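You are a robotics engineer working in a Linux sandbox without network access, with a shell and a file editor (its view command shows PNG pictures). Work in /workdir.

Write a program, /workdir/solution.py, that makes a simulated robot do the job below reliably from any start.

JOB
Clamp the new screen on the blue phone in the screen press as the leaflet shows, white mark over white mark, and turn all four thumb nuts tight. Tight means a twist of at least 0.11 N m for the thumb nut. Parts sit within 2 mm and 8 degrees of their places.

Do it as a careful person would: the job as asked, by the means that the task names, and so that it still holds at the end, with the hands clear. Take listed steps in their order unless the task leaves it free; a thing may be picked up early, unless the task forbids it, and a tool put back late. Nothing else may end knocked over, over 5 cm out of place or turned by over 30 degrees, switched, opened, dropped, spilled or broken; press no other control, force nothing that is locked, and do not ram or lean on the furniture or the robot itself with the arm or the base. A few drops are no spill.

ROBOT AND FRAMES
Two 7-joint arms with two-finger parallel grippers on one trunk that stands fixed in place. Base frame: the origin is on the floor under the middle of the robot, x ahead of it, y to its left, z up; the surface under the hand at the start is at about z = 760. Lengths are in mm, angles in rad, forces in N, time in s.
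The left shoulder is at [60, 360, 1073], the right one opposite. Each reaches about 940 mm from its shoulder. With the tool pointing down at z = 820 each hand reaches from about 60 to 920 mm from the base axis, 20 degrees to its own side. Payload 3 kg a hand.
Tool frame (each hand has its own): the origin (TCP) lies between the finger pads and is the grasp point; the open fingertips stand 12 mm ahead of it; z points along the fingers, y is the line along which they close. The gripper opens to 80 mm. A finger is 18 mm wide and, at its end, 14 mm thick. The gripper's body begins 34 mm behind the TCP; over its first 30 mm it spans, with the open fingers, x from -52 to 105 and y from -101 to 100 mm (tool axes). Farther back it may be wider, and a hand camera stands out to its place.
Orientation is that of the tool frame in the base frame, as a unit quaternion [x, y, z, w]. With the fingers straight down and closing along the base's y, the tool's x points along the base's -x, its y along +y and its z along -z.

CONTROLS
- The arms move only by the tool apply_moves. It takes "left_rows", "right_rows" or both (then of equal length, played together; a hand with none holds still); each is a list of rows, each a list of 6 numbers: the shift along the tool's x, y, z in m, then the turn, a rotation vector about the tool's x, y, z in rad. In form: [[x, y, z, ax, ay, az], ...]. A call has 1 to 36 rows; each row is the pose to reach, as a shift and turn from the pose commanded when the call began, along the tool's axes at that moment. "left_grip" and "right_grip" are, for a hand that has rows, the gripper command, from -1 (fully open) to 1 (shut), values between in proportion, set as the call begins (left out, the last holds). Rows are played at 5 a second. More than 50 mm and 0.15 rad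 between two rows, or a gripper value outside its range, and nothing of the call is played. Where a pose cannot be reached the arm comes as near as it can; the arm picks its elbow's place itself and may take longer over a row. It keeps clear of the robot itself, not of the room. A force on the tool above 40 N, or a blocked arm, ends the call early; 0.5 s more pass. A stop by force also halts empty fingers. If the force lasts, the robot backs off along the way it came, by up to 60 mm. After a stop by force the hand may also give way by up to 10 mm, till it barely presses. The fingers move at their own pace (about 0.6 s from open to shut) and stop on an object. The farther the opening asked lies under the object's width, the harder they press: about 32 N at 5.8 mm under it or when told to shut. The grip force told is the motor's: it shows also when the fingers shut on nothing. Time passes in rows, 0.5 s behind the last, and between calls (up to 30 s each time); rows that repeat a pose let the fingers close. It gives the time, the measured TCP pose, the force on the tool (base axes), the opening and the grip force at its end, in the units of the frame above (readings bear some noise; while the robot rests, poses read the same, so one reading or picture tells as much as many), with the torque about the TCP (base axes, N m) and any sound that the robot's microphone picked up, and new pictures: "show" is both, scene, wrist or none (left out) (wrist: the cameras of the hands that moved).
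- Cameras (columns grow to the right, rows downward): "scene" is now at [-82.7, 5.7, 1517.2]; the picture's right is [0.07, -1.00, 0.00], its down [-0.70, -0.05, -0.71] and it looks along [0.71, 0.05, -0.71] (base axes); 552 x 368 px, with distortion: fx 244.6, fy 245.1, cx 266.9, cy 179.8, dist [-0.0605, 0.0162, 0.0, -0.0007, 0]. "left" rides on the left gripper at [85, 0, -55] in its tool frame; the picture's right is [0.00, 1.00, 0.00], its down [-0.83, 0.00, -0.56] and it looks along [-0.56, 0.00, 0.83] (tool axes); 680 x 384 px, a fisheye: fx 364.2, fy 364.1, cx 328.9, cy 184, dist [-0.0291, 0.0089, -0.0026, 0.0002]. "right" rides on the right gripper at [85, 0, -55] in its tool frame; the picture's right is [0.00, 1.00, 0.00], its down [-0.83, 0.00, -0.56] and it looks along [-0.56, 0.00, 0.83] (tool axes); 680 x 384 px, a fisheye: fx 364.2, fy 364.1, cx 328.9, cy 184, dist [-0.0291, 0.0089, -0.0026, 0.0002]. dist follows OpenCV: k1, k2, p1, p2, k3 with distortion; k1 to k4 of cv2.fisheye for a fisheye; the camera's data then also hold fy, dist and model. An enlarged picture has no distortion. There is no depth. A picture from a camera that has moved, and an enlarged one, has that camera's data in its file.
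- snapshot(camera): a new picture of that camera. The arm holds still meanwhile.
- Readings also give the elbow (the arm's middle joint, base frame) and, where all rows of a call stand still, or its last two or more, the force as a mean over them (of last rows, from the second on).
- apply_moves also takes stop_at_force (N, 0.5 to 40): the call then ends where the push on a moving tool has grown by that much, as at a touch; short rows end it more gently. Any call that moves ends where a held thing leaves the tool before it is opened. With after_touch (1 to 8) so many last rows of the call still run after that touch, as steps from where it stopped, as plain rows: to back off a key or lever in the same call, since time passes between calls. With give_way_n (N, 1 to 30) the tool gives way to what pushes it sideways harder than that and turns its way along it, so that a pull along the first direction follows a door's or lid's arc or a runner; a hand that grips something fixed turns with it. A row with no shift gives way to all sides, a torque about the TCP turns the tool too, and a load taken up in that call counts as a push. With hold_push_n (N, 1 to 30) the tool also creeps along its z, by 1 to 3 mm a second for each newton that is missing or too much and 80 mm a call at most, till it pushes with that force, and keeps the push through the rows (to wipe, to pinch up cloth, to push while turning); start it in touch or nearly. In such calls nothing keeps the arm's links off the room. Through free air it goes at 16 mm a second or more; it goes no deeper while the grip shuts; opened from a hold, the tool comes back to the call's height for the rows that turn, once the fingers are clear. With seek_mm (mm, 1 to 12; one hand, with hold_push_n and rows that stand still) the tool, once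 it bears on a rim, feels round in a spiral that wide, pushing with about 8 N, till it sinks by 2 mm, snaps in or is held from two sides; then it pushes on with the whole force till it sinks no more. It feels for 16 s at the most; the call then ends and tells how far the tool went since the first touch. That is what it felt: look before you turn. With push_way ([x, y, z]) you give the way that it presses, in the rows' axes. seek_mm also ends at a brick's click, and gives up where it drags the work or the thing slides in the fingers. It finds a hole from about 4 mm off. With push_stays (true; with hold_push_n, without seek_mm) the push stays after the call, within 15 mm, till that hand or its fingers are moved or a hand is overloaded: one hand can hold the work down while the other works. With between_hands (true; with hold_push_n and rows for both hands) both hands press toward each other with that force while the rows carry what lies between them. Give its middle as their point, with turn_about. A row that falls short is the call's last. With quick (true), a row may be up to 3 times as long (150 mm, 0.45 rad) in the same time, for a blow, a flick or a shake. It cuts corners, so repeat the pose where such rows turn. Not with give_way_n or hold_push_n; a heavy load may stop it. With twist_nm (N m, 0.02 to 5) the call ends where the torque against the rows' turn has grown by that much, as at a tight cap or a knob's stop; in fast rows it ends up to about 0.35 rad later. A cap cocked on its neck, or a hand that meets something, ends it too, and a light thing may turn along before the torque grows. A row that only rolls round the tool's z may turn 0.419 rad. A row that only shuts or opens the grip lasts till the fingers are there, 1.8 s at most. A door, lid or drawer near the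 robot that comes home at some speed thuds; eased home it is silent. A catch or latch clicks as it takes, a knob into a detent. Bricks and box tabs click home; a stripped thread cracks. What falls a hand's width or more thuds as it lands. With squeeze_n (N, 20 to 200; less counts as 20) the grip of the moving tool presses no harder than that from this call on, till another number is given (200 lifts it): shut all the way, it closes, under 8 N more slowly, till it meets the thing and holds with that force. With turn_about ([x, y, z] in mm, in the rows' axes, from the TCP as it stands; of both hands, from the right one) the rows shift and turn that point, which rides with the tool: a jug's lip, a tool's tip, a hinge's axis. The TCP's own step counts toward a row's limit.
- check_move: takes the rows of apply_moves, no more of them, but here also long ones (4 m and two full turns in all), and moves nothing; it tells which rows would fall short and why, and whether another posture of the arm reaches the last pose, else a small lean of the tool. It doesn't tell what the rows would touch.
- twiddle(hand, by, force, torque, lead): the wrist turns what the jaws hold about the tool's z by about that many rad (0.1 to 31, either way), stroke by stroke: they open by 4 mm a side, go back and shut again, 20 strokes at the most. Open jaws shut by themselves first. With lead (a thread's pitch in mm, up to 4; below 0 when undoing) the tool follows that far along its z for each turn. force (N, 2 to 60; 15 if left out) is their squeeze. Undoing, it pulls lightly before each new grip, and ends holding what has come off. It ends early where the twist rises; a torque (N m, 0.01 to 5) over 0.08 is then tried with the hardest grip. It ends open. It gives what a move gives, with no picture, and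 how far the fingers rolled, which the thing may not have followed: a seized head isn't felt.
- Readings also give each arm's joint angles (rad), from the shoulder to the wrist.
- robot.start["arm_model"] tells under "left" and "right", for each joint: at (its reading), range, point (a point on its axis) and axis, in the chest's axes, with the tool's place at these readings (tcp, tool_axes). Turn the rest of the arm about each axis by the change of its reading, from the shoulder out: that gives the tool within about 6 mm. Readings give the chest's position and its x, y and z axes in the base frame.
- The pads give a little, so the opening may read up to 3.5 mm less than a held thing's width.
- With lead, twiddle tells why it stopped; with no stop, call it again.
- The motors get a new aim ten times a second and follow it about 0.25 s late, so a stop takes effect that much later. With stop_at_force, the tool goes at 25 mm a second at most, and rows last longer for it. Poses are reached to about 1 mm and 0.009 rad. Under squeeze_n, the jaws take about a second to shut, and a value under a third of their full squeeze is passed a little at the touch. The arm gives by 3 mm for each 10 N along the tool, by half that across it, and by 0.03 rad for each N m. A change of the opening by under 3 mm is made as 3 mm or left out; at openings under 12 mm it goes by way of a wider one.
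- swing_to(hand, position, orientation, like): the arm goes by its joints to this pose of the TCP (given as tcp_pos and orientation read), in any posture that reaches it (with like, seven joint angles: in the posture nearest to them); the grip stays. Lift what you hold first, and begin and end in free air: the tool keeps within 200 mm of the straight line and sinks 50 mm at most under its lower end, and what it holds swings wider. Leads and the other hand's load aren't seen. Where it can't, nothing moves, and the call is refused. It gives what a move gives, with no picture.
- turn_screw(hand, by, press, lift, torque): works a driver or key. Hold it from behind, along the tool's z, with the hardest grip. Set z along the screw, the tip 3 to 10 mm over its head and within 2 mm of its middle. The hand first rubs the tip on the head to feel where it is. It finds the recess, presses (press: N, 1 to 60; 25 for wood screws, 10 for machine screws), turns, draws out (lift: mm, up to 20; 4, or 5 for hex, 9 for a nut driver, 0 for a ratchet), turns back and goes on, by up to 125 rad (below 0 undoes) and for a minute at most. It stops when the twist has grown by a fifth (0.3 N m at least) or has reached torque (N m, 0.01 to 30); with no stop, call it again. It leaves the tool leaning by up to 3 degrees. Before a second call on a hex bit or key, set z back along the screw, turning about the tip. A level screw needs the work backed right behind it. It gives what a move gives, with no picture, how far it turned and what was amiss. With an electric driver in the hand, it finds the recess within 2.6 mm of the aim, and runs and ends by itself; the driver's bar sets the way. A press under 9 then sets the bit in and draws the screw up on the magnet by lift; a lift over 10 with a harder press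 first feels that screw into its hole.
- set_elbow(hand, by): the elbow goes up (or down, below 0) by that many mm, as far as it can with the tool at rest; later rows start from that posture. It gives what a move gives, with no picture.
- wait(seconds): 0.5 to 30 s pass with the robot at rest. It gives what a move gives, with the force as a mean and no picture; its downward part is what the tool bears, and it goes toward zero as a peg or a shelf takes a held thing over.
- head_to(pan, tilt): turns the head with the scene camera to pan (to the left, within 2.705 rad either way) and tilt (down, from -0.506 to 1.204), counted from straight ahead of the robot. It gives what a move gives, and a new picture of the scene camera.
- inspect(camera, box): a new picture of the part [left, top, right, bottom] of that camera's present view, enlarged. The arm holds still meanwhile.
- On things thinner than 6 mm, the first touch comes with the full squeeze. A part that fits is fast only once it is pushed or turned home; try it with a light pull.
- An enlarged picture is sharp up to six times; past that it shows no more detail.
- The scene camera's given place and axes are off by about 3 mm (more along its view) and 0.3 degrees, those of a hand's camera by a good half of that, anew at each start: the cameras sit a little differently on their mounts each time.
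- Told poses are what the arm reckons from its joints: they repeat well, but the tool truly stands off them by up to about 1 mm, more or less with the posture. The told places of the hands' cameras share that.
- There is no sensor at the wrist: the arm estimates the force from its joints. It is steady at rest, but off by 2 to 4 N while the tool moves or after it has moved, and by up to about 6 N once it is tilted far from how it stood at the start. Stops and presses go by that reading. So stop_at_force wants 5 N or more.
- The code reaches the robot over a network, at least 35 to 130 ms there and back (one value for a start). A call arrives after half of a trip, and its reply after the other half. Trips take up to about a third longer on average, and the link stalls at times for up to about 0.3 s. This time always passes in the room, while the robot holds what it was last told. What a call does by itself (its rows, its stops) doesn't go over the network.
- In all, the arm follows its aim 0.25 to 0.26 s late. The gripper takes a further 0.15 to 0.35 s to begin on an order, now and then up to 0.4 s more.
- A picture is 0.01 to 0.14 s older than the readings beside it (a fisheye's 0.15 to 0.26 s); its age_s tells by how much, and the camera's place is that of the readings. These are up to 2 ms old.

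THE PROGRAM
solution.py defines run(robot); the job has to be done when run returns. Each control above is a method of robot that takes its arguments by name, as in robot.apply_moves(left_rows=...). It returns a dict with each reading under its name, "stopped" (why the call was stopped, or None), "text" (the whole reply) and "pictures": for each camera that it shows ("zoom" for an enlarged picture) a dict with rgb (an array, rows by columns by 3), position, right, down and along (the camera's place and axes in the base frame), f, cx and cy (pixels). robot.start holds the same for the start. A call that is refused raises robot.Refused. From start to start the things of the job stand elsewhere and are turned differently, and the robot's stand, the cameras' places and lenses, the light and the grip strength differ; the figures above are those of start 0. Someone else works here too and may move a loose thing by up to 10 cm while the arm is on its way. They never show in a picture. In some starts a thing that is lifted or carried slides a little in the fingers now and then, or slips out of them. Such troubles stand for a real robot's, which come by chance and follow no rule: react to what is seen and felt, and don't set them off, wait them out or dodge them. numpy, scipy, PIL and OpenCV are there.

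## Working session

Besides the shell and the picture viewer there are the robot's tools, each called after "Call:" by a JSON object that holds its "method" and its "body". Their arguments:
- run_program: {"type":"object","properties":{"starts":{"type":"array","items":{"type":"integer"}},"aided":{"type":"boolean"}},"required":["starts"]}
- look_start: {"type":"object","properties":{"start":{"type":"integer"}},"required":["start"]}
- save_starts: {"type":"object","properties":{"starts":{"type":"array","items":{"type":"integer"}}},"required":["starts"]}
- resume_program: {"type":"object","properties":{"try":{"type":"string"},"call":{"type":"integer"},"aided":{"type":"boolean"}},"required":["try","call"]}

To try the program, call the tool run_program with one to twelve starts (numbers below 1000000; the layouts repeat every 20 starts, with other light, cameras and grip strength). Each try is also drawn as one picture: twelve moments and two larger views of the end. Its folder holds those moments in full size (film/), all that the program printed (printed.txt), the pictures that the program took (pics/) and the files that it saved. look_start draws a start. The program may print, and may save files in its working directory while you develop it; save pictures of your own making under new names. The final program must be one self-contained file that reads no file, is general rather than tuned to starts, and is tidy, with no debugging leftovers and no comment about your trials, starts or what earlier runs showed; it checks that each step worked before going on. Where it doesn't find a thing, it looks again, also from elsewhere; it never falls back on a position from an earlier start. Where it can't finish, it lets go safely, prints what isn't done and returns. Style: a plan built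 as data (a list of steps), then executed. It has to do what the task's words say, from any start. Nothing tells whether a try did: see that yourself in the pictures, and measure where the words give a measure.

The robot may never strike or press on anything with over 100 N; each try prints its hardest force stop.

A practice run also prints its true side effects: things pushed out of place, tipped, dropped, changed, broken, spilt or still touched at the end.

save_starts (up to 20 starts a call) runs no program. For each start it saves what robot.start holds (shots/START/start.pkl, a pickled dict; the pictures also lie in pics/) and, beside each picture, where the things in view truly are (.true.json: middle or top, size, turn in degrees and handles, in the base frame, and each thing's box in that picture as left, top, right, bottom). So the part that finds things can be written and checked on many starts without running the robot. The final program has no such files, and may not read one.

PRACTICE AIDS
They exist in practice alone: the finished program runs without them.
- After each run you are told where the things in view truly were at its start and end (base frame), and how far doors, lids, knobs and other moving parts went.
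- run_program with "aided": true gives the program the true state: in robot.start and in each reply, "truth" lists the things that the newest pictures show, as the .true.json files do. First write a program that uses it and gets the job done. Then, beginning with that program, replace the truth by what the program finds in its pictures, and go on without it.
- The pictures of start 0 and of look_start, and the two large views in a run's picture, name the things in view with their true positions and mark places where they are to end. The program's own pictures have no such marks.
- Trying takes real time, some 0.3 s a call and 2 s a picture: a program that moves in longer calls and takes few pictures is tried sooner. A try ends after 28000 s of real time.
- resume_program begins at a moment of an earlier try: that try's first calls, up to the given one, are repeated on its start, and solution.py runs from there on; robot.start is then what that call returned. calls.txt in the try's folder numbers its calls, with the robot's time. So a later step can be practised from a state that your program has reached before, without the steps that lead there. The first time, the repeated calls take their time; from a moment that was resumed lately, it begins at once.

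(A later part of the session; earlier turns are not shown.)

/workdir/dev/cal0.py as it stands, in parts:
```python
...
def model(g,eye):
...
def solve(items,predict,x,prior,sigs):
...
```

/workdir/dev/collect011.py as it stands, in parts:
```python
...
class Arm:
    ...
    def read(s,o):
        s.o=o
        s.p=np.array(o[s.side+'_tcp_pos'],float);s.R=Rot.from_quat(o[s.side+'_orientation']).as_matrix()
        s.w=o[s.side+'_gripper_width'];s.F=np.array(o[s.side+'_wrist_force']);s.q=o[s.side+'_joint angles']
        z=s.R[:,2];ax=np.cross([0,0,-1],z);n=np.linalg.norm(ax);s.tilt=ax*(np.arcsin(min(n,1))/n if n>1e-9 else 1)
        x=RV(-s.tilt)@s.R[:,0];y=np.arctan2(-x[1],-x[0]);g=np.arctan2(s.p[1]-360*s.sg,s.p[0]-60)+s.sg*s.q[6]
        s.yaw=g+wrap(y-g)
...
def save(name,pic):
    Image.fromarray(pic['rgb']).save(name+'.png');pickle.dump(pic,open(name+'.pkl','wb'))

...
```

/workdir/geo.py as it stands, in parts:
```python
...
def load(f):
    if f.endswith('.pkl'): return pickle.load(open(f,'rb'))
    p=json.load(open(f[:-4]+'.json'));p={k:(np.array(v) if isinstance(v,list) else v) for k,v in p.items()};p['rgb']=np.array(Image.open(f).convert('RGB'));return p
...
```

View /workdir/pics/a.png

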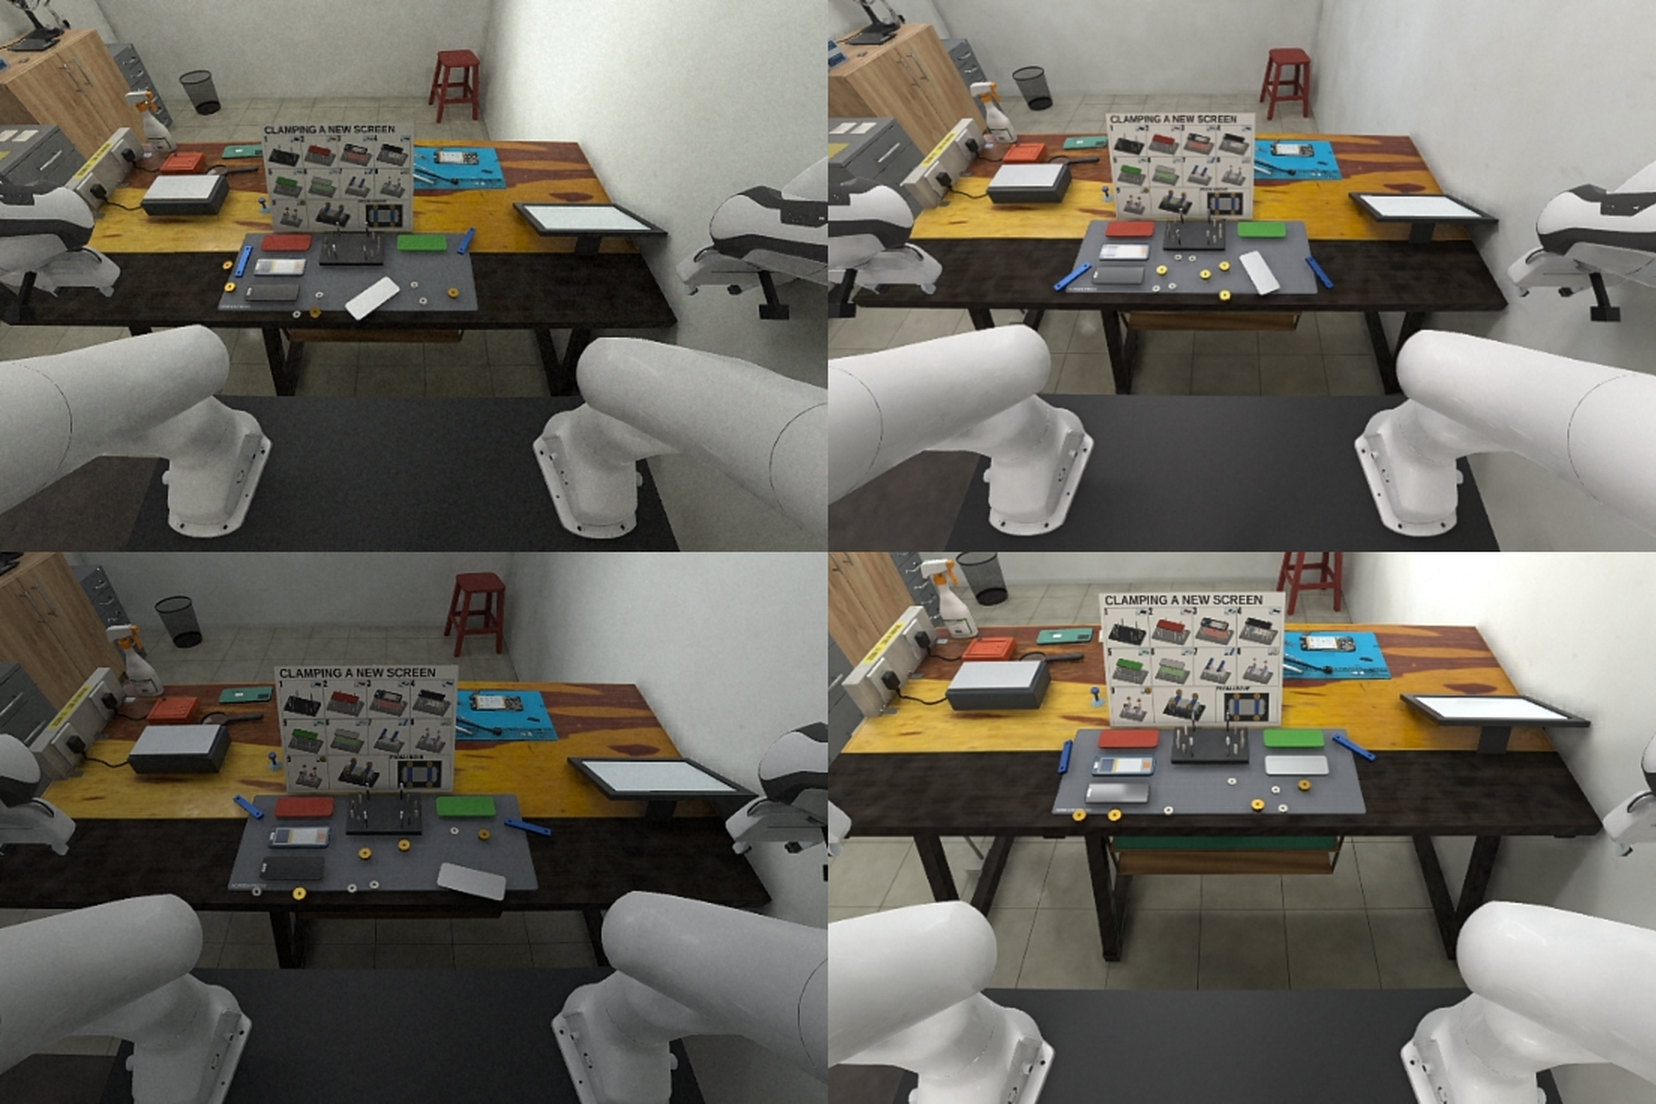

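View /workdir/runs/014_start27/film.png

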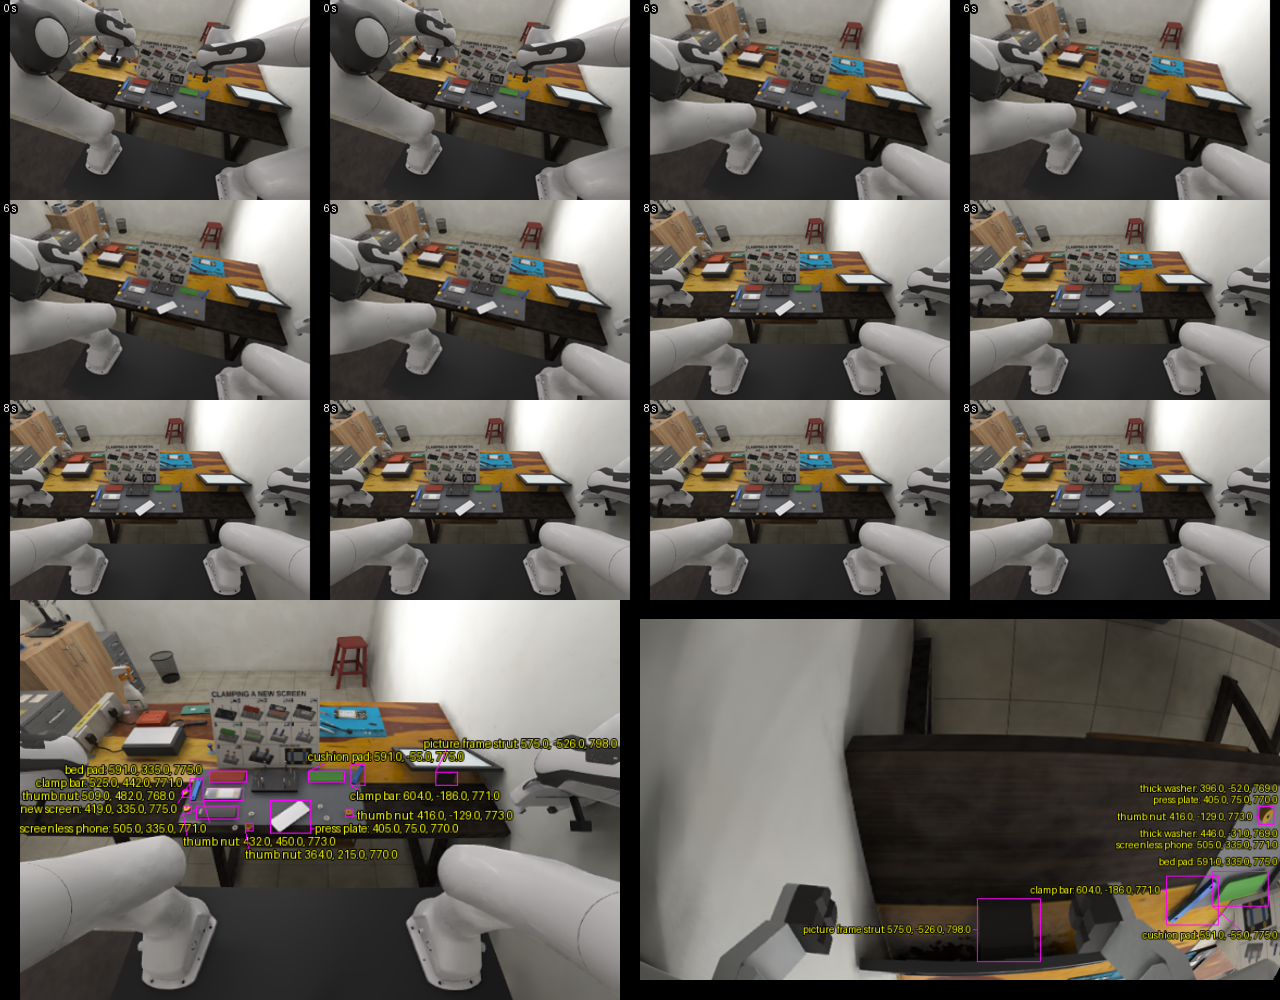

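```bash
cd /workdir; cat > src/a_geometry.py <<'EOF'
"""Clamp a new screen on the phone in the screen press.

The head camera surveys the table. Each hand calibrates its own camera on the press. Every part is
then measured from close by, grasped, measured again in the hand, set down under a force guard and
checked. Last, the four thumb nuts are run down and tightened crosswise.

Lengths are in mm, angles in rad. A pose is a 4 x 4 matrix in the base frame. A part's origin is the
middle of its underside, with x along its length (toward the white mark, if it has one).
"""
from collections import namedtuple
from itertools import product

import cv2
import numpy as np
from numpy.linalg import inv, norm
from scipy.spatial.transform import Rotation


class Setback(Exception):
    """A step did not work out and may be tried again."""


# ---------------------------------------------------------------------------------------- frames

X, Y, Z = np.eye(3)


def pose(shift=(0, 0, 0), turn=(0, 0, 0)):
    """The pose with this shift and this rotation vector."""
    matrix = np.eye(4)
    matrix[:3, :3] = cv2.Rodrigues(np.array(turn, float))[0]
    matrix[:3, 3] = shift
    return matrix


def frame(origin, axes):
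    """The pose with this origin and these axes as its columns."""
    matrix = pose(origin)
    matrix[:3, :3] = axes
    return matrix


def carry(matrix, points):
    return np.asarray(points, float) @ matrix[:3, :3].T + matrix[:3, 3]


def turn_of(matrix):
    return Rotation.from_matrix(matrix[:3, :3]).as_rotvec()


def heading(matrix):
    return np.arctan2(matrix[1, 0], matrix[0, 0])


def slope(matrix):
    return np.arccos(np.clip(matrix[2, 2], -1, 1))


def wrap(angle, period=2 * np.pi):
    return (angle + period / 2) % period - period / 2


class Box:
    """A block between two corners in its own frame; it hides things or is in the way."""

    def __init__(self, place, low, high):
        low, high = np.array(low, float), np.array(high, float)
        self.place = place @ pose((low + high) / 2)
        self.half = (high - low) / 2
        self.inward = inv(self.place)

    def corners(self):
        return carry(self.place, self.half * list(product((-1, 1), repeat=3)))

    def distance(self, points):
        over = np.abs(carry(self.inward, points)) - self.half
        return norm(np.maximum(over, 0), axis=-1) + np.minimum(over.max(-1), 0)

    def hides(self, eye, points):
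        start = carry(self.inward, eye)
        ray = carry(self.inward, points) - start + 1e-9
        low, high = (-self.half - start) / ray, (self.half - start) / ray
        enter, leave = np.minimum(low, high).max(-1), np.maximum(low, high).min(-1)
        return (enter < leave) & (enter < 1) & (leave > 0)

    def skin(self, spacing):
        """Points all over the surface."""
        lines = [np.linspace(-h, h, int(np.ceil(2 * h / spacing)) + 1) for h in self.half]
        grid = np.stack(np.meshgrid(*lines), -1).reshape(-1, 3)
        return carry(self.place, grid[np.isclose(np.abs(grid), self.half).any(1)])


# ---------------------------------------------------------------------------------------- shapes


def rectangle(x0, x1, half_width):
    return np.array([(x0, -half_width), (x1, -half_width), (x1, half_width), (x0, half_width)], float)


def polygon(radius, corners, centre=(0, 0)):
    angles = np.arange(corners) * 2 * np.pi / corners
    return centre + radius * np.c_[np.cos(angles), np.sin(angles)]


def rounded(length, width, radius):
    arc = polygon(radius, 16)
    signs = np.array([(1, 1), (-1, 1), (-1, -1), (1, -1)])
    inner = signs * (length / 2 - radius, width / 2 - radius)
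    return np.vstack([inner[k] + arc[np.arange(4 * k, 4 * k + 5) % 16] for k in range(4)])


def line(start, end, spacing):
    """Edge samples along a line, as rows of point and direction."""
    start, along = np.array(start, float), np.subtract(end, start)
    count = max(1, round(norm(along) / spacing))
    points = start + np.outer((np.arange(count) + 0.5) / count, along)
    return np.c_[points, np.tile(along / norm(along), (count, 1))]


def loop(outline, z, spacing):
    ends = np.c_[outline, np.full(len(outline), z)]
    return np.vstack([line(a, b, spacing) for a, b in zip(ends, np.roll(ends, -1, 0))])


class Prism:
    """A convex outline drawn up from z = 0, with prints or holes on its top."""

    def __init__(self, outline, height, spacing, prints=(), sunk=0):
        self.outline, self.height, self.spacing = outline, height, spacing
        self.size = np.append(2 * outline.max(0), height)
        self.rim = loop(outline, height, spacing)
        self.foot = loop(outline, 0, 2 * spacing)
        self.top = np.vstack([self.rim] + [loop(p, height - sunk, spacing) for p in prints])

    def box(self, place, grow=0):
        half = self.size / 2 + grow
        return Box(place, (-half[0], -half[1], 0), (half[0], half[1], self.height + grow))

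    def edges(self, eye):
        """The edge samples that show from the eye, which is given in the shape's frame."""
        sight = eye - self.foot[:, :3]
        facing = (np.cross(self.foot[:, 3:], Z) * sight).sum(1) > 0.12 * norm(sight, axis=1)
        return np.vstack([self.top, self.foot[facing]])


class Press(Prism):
    """The base plate with its four threaded studs and eight guide pins."""

    STUDS = np.array([(-43, 40), (43, -40), (43, 40), (-43, -40)], float)
    PINS = np.array([(i * x, j * y) for x, y in ((33, 58), (14, 73.5)) for i in (-1, 1) for j in (-1, 1)])
    DECK, PIN_TOP, STUD_TOP = 16, 43, 70

    def __init__(self):
        super().__init__(rectangle(-55.6, 55.6, 87.6), self.DECK, 3)
        tips = [loop(polygon(2, 10, s), self.STUD_TOP, 9) for s in self.STUDS]
        tips += [loop(polygon(1.1, 6, p), self.PIN_TOP, 9) for p in self.PINS]
        self.top = np.vstack([self.rim] + tips)

    def edges(self, eye):
        posts = [(s, self.STUD_TOP - 18, self.STUD_TOP - 4) for s in self.STUDS]
        posts += [(p, self.DECK + 2, self.PIN_TOP - 6) for p in self.PINS]
        flanks = []
        for centre, low, high in posts:
            toward = (eye[:2] - centre) / norm(eye[:2] - centre)
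            lean = min(3.03 / norm(eye[:2] - centre), 1)
            for side in (-1, 1):
                at = centre + 3.03 * (lean * toward + side * np.sqrt(1 - lean ** 2) * toward[::-1] * (1, -1))
                flanks.append(line((*at, low), (*at, high), 2))
        return np.vstack([self.top] + flanks)


class Leaflet:
    """The sheet that leans back behind the press; its origin is the middle of its lower edge."""

    HALF_WIDTH, LENGTH, LEAN = 210, 300, np.radians(30)

    def edges(self, eye):
        w, up = self.HALF_WIDTH, 130 * np.array([np.sin(self.LEAN), 0, np.cos(self.LEAN)])
        return np.vstack([line(-w * Y, w * Y, 5), line(w * Y, w * Y + up, 3), line(-w * Y, up - w * Y, 3)])

    def box(self, place):
        w = self.HALF_WIDTH
        return Box(place @ pose(turn=self.LEAN * Y), (0, -w, -5), (150, w, self.LENGTH + 5))


PRESS, LEAFLET = Press(), Leaflet()
BOARD = Prism(rounded(270, 660, 8), 6, 8)
PAD = Prism(rounded(139.6, 58.6, 9), 5, 3)
PLATE = Prism(rounded(139.4, 58.4, 9), 8, 3)
PHONE = Prism(rounded(139.8, 58.8, 9), 9, 3, sunk=2, prints=[
    rectangle(-64.3, 56.1, 23.6), rectangle(24, 52.1, 20), rectangle(15, 19.9, 20),
    rectangle(-60.1, -44.1, 8), rectangle(57.9, 66, 10.1)])
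SCREEN = Prism(rounded(135.9, 54.9, 7), 3.5, 2.5, prints=[rectangle(57.9, 65, 10.1), rectangle(60.7, 62.1, 6)])
BAR = Prism(rectangle(-53.8, 53.8, 8.8), 10, 2, prints=[polygon(4, 16, (x, 0)) for x in (-43, 43)])
WASHER = Prism(polygon(8.97, 40), 6, 1.5, prints=[polygon(3.5, 20)])
NUT = Prism(polygon(13, 12), 14, 1.5, prints=[polygon(3.3, 16)])
EOF
cat > src/b_vision.py <<'EOF'


# ---------------------------------------------------------------------------------------- vision

Fit = namedtuple("Fit", "place support")


class View:
    """A picture without distortion, the pose of its camera, and the boxes known to hide things."""

    def __init__(self, rgb, camera, focal, centre, blockers=()):
        self.rgb, self.camera, self.focal, self.centre = rgb, camera, focal, np.array(centre, float)
        self.blockers = list(blockers)
        self.size = np.array(rgb.shape[1::-1])
        self.tone = cv2.GaussianBlur(16 * np.sqrt(rgb.astype(np.float32) + 8), (0, 0), 0.9)
        self.faint = max(1.2, 2.5 * np.median(norm(np.diff(self.tone, axis=1), axis=2)))

    def pixels(self, points):
        """Where points in the camera's frame show."""
        return self.focal * points[..., :2] / np.maximum(points[..., 2:], 1) + self.centre

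    def colours(self, place, points):
        at = self.pixels(carry(inv(self.camera) @ place, points)).astype(np.float32)
        return cv2.remap(self.rgb, at[None], None, cv2.INTER_LINEAR)[0].astype(float)

    def outline(self, shape, place, in_camera=None):
        """The shape's edge samples in sight: their points, pixels and normals in the picture."""
        in_camera = inv(self.camera) @ place if in_camera is None else in_camera
        edges = shape.edges(inv(in_camera)[:3, 3])
        at = self.pixels(carry(in_camera, edges[:, :3]))
        along = self.pixels(carry(in_camera, edges[:, :3] + 0.1 * edges[:, 3:])) - at
        seen = ((at > 4) & (at < self.size - 5)).all(1)
        for box in self.blockers:
            seen &= ~box.hides(self.camera[:3, 3], carry(place, edges[:, :3]))
        normal = along[:, ::-1] * (1, -1) / (norm(along, axis=1, keepdims=True) + 1e-9)
        return edges[seen, :3], at[seen], normal[seen]

    def probe(self, at, normal, width):
        """The offset and the strength of the likeliest edge across each sample."""
        reach = int(2.5 * width + 3)
        steps = np.arange(-reach, reach + 1)
        across = at[:, None] + steps[None, :, None] * normal[:, None]
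        along = normal[:, None, ::-1] * (1, -1)
        profile = np.mean([cv2.remap(self.tone, (across + k * along).astype(np.float32), None, cv2.INTER_LINEAR,
                                     borderMode=cv2.BORDER_REPLICATE) for k in (-1.5, 0, 1.5)], 0)
        rise = norm(profile[:, 2:] - profile[:, :-2], axis=2) / 2
        before, peak, after = rise[:, :-2], rise[:, 1:-1], rise[:, 2:]
        offset = steps[2:-2] + np.clip(0.5 * (before - after) / np.minimum(before - 2 * peak + after, -1e-6), -0.5, 0.5)
        strength = peak ** 2 / (peak ** 2 + self.faint ** 2) * ((peak >= before) & (peak > after))
        best = (strength * peak ** 0.3 * np.exp(-0.5 * (offset / width) ** 2)).argmax(1)
        rows = np.arange(len(at))
        return offset[rows, best], strength[rows, best]

    def grain(self, shrink):
        """Edge strength and direction at a coarser scale, as numbers with twice the edge's angle."""
        tone = cv2.resize(self.tone, None, fx=1 / shrink, fy=1 / shrink, interpolation=cv2.INTER_AREA)
        dx, dy = (cv2.Sobel(tone, cv2.CV_32F, *d) / 8 for d in ((1, 0), (0, 1)))
        field = ((dx + 1j * dy) ** 2).sum(2)
        field = field / (np.abs(field) + 2 * self.faint ** 2)
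        return field.astype(np.complex64)

    def scale(self, place):
        """Pixels per mm at a place."""
        return self.focal / carry(inv(self.camera), place[:3, 3])[2]


def align(views, shape, model, doubt, rough):
    """Pull a shape's edges onto those in the pictures.

    model(x) gives the shape's place and each camera's pose; doubt holds the prior spread of each x;
    rough is how far off, in mm, the edges may lie at first. Returns x and the share of edges found.
    """
    x, doubt = np.zeros(len(doubt)), np.array(doubt, float)

    def in_cameras(values):
        place, cameras = model(values)
        return [inv(camera) @ place for camera in cameras]

    for share in (1, 1, 0.7, 0.5, 0.35, 0.25, 0.15, 0.1, 0.1):
        place, now = model(x)[0], in_cameras(x)
        nudged = [in_cameras(x + 1e-4 * unit) for unit in np.eye(len(x))]
        rows, misses, weights, widths, near = [], [], [], [], []
        for k, view in enumerate(views):
            points, at, normal = view.outline(shape, place, now[k])
            if len(points) < 12:
                return x, 0.0
            width = max(1.4, share * rough * view.scale(place))
            offset, strength = view.probe(at, normal, width)
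            rows.append(np.stack([((view.pixels(carry(m[k], points)) - at) * normal).sum(1) / 1e-4 for m in nudged], 1))
            misses.append(offset)
            weights.append(strength)
            widths.append(np.full(len(at), width))
            near.append(np.abs(offset) < max(1.2, 0.25 * view.scale(place)))
        rows, misses, weights, widths, near = map(np.concatenate, (rows, misses, weights, widths, near))
        step = np.zeros(len(x))
        for _ in range(3):
            weight = weights / (1 + ((misses - rows @ step) / (0.7 * widths)) ** 2) ** 2 / widths ** 2
            step = np.linalg.solve(rows.T @ (rows * weight[:, None]) + np.diag(doubt ** -2),
                                   rows.T @ (weight * misses) - x / doubt ** 2)
        x = x + step
    return x, float(np.mean(near & (weights > 0.5)))


def refine(view, shape, place, doubt, rough):
    """Fit a shape near a place; doubt is along and about the shape's own axes."""
    x, support = align([view], shape, lambda x: (place @ pose(x[:3], x[3:]), [view.camera]), doubt, rough)
    return Fit(place @ pose(x[:3], x[3:]), support)


def locate(view, shape, guesses, spans, pitch, doubt):
    """Try each guess at all shifts within the spans (vectors), then refine the likeliest few."""
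    shrink = max(1.0, 0.8 * pitch * view.scale(guesses[0]))
    grain = view.grain(shrink)
    counts = [int(np.ceil(norm(span) / pitch)) for span in spans]
    shifts = np.array(list(product(*(np.linspace(-1, 1, 2 * n + 1) for n in counts)))) @ np.array(spans, float)
    inward, found = inv(view.camera), []
    for guess in guesses:
        points, _, normal = view.outline(shape, guess)
        if len(points) < 12:
            continue
        at = view.pixels(carry(inward @ guess, points) + (shifts @ inward[:3, :3].T)[:, None])
        cell = np.clip(((at + 0.5) / shrink).astype(int), 0, np.array(grain.shape[::-1]) - 1)
        score = (grain[cell[..., 1], cell[..., 0]] * (normal @ (1, -1j)) ** 2).real.mean(1)
        found.append((score.max(), pose(shifts[score.argmax()]) @ guess))
    found.sort(key=lambda f: -f[0])
    fits = [refine(view, shape, place, doubt, pitch) for _, place in found[:5]]
    return max(fits, key=lambda fit: fit.support, default=Fit(guesses[0], 0.0))


def from_above(views, low, high, z):
    """Join pictures taken from one spot into one that looks straight down, 1 mm to a pixel at height z."""
    eye = views[0].camera[:3, 3]
    xs, ys = np.arange(high[0], low[0], -1.0), np.arange(high[1], low[1], -1.0)
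    ground = np.stack(np.broadcast_arrays(xs[:, None], ys[None], z), -1)
    total, weights = np.zeros(ground.shape), np.full(ground.shape[:2], 1e-6)
    for view in views:
        at = view.pixels(carry(inv(view.camera), ground)).astype(np.float32)
        weight = np.clip(np.minimum(at - 1, view.size - 2 - at).min(-1) / 40, 0, 1) ** 2
        total += weight[..., None] * cv2.remap(view.rgb, at, None, cv2.INTER_CUBIC)
        weights += weight
    camera = frame(eye, np.c_[-Y, -X, -Z])
    return View((total / weights[..., None]).astype(np.uint8), camera, eye[2] - z, (ys[0] - eye[1], xs[0] - eye[0]))


def spot(top_view, edges, z, headings, count, shrink):
    """The places in a view from above whose edges best match a flat outline at height z."""
    grain = top_view.grain(shrink)
    scale = top_view.scale(pose(z * Z))
    half = int(norm(edges[:, :2], axis=1).max() * scale / shrink) + 2
    best, best_heading = np.full(grain.shape, -1.0), np.zeros(grain.shape)
    for angle in headings:
        turned = (edges[:, :2] @ (1, 1j)) * np.exp(1j * angle) * scale / shrink
        cells = (np.round(half - turned.real).astype(int), np.round(half - turned.imag).astype(int))
        kernel = np.zeros((2 * half + 1,) * 2, complex)
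        np.add.at(kernel, cells, ((edges[:, 3:5] @ (1, 1j)) * np.exp(1j * angle)) ** 2 / len(edges))
        score = sum(cv2.filter2D(np.ascontiguousarray(a), -1, b.astype(np.float32), borderType=cv2.BORDER_CONSTANT)
                    for a, b in ((grain.real, kernel.real), (-grain.imag, kernel.imag)))
        best_heading[score > best] = angle
        best = np.maximum(best, score)
    rows, columns = np.nonzero(best >= cv2.dilate(best, np.ones((7, 7))))
    places = []
    for k in np.argsort(-best[rows, columns])[:count]:
        offset = ((np.array([columns[k], rows[k]]) + 0.5) * shrink - 0.5 - top_view.centre) / scale
        x, y = top_view.camera[:2, 3] - offset[::-1]
        places.append(Fit(pose((x, y, z), best_heading[rows[k], columns[k]] * Z), best[rows[k], columns[k]]))
    return places
EOF
cat > dev/lib.py <<'EOF'
import pickle,glob,time,sys
from PIL import Image
exec(''.join(open(f).read() for f in sorted(glob.glob('/workdir/src/*.py'))))
np.set_printoptions(precision=2,suppress=True,linewidth=200)
def pview(p): return View(p['rgb'],frame(p['position'],np.c_[p['right'],p['down'],p['along']]),p['f'],(p['cx'],p['cy']))
def drawfit(v,items,sc=1,gam=1):
    im=cv2.resize((255*(v.rgb/255.)**gam).astype(np.uint8),None,fx=sc,fy=sc,interpolation=cv2.INTER_CUBIC)
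    for shape,place in items:
        pts,at,n=v.outline(shape,place)
        if len(at)==0: continue
        o,s=v.probe(at,n,1.4);ok=(abs(o)<max(1.2,.25*v.scale(place)))&(s>.5)
        for p,k in zip(at,ok): cv2.circle(im,(int(round(((p[0]+.5)*sc-.5)*16)),int(round(((p[1]+.5)*sc-.5)*16))),14,(0,255,0) if k else (255,0,255),-1,cv2.LINE_AA,4)
    return im
def sheet(ims,cols,f='pics/a.png',sc=1):
    h=max(i.shape[0] for i in ims);w=max(i.shape[1] for i in ims);W=np.zeros((h*((len(ims)+cols-1)//cols),w*cols,3),np.uint8)
    for k,i in enumerate(ims): W[h*(k//cols):h*(k//cols)+i.shape[0],w*(k%cols):w*(k%cols)+i.shape[1]]=i
    Image.fromarray(cv2.resize(W,None,fx=sc,fy=sc,interpolation=cv2.INTER_AREA)).save(f)
def show(T): return f'{T[:3,3]} h {np.degrees(heading(T)):.1f} tilt {np.degrees(slope(T)):.1f}'
EOF
cat > dev/t3.py <<'EOF'
exec(open('dev/lib.py').read())
ims=[]
for s in range(20,30):
    D=pickle.load(open(f'runs/014_start{s}/D.pk','rb'));t0=time.time()
    v=from_above([pview(p) for p in D['tiles']],(220,-560),(900,620),770)
    b=spot(v,BOARD.rim,766,np.radians(np.arange(-30,30.1,1)),3,3)
    fb=locate(v,BOARD,[pose(-6*Z)@b[0].place],[3*X,3*Y],1,[3,3,.01,1e-5,1e-5,.02])
    p=spot(v,PRESS.rim,782,np.radians(np.arange(-90,90,3)),4,2)
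    fp=[locate(v,PRESS,[pose(-16*Z)@q.place],[3*X,3*Y],1,[3,3,.01,1e-5,1e-5,.03]) for q in p]
    g=fb.place@pose((145,0,5))
    fl=locate(v,LEAFLET,[g],[30*X,150*Y],2,[3,3,.01,1e-5,1e-5,.02])
    print(s,round(time.time()-t0,1),'faint',round(v.faint,2),'board',np.array([q.support for q in b]),show(fb.place),round(fb.support,2),'press',np.array([q.support for q in p]),np.array([q.support for q in fp]),show(inv(fb.place)@fp[0].place),'leaf',show(inv(fb.place)@fl.place),round(fl.support,2))
    ims.append(drawfit(v,[(BOARD,fb.place),(PRESS,fp[0].place),(LEAFLET,fl.place)]))
sheet([ims[0],ims[5],ims[7],ims[9]],2,sc=0.85)
EOF
python dev/t3.py
```

```text
20 2.7 faint 1.64 board [0.86 0.6  0.58] [655.46  41.91 760.  ] h 0.1 tilt 0.0 0.8 press [0.82 0.71 0.71 0.71] [0.92 0.34 0.4  0.31] [61.27 -0.62  6.  ] h 0.0 tilt 0.0 leaf [143.27  39.06   5.  ] h 0.0 tilt 0.0 1.0
21 2.7 faint 1.81 board [0.87 0.6  0.59] [560.26  98.72 760.  ] h -0.3 tilt 0.0 0.82 press [0.84 0.73 0.72 0.66] [0.92 0.29 0.35 0.33] [62.12 -0.79  6.  ] h 0.1 tilt 0.0 leaf [144.31  39.45   5.  ] h -0.1 tilt 0.0 0.77
22 2.7 faint 1.94 board [0.89 0.62 0.6 ] [508.25  -6.05 760.  ] h 0.0 tilt 0.0 0.93 press [0.81 0.71 0.68 0.67] [0.81 0.38 0.23 0.35] [61.89 -0.45  6.  ] h -0.0 tilt 0.0 leaf [144.12  40.39   5.  ] h 0.0 tilt 0.0 0.75
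23 2.8 faint 1.59 board [0.9  0.63 0.6 ] [657.73  40.19 760.  ] h 0.1 tilt 0.0 0.65 press [0.81 0.73 0.71 0.71] [0.92 0.37 0.29 0.27] [60.94  2.39  6.  ] h 0.0 tilt 0.0 leaf [142.42  41.37   5.  ] h 0.0 tilt 0.0 0.84
24 2.8 faint 1.78 board [0.87 0.61 0.59] [600.18  95.4  760.  ] h 0.1 tilt 0.0 0.82 press [0.83 0.71 0.71 0.63] [0.9  0.27 0.32 0.32] [61.53  0.29  6.  ] h -0.0 tilt 0.0 leaf [143.19  40.24   5.  ] h -0.0 tilt 0.0 1.0
25 2.8 faint 2.71 board [0.77 0.57 0.55] [554.73  93.12 760.  ] h -0.1 tilt 0.0 0.58 press [0.76 0.7  0.7  0.63] [0.9  0.39 0.27 0.38] [61.44 -1.97  6.  ] h 0.0 tilt 0.0 leaf [142.73  38.41   5.  ] h -0.2 tilt 0.0 0.99
26 2.8 faint 2.31 board [0.77 0.6  0.57] [555.69 -15.06 760.  ] h -0.1 tilt 0.0 0.52 press [0.84 0.73 0.69 0.68] [0.65 0.34 0.34 0.4 ] [62.35  3.97  6.  ] h 0.1 tilt 0.0 leaf [137.45  42.96   5.  ] h 0.3 tilt 0.0 0.73
27 2.7 faint 3.1 board [0.85 0.59 0.56] [505.79 134.73 760.  ] h -0.1 tilt 0.0 0.82 press [0.69 0.64 0.59 0.58] [0.83 0.31 0.26 0.35] [61.86  0.3   6.  ] h -0.0 tilt 0.0 leaf [144.11  40.25   5.  ] h -0.0 tilt 0.0 1.0
28 2.7 faint 1.64 board [0.81 0.59 0.59] [565.19  89.58 760.  ] h -0.9 tilt 0.0 0.43 press [0.84 0.74 0.72 0.64] [0.82 0.31 0.29 0.33] [62.12  2.97  6.  ] h 0.8 tilt 0.0 leaf [144.66  38.84   5.  ] h 0.4 tilt 0.0 0.78
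29 2.7 faint 2.43 board [0.84 0.58 0.55] [452.27  38.56 760.  ] h 0.1 tilt 0.0 0.63 press [0.79 0.7  0.6  0.59] [0.85 0.37 0.31 0.34] [61.86 -0.25  6.  ] h -0.0 tilt 0.0 leaf [143.67  39.5    5.  ] h 0.1 tilt 0.0 1.0
```

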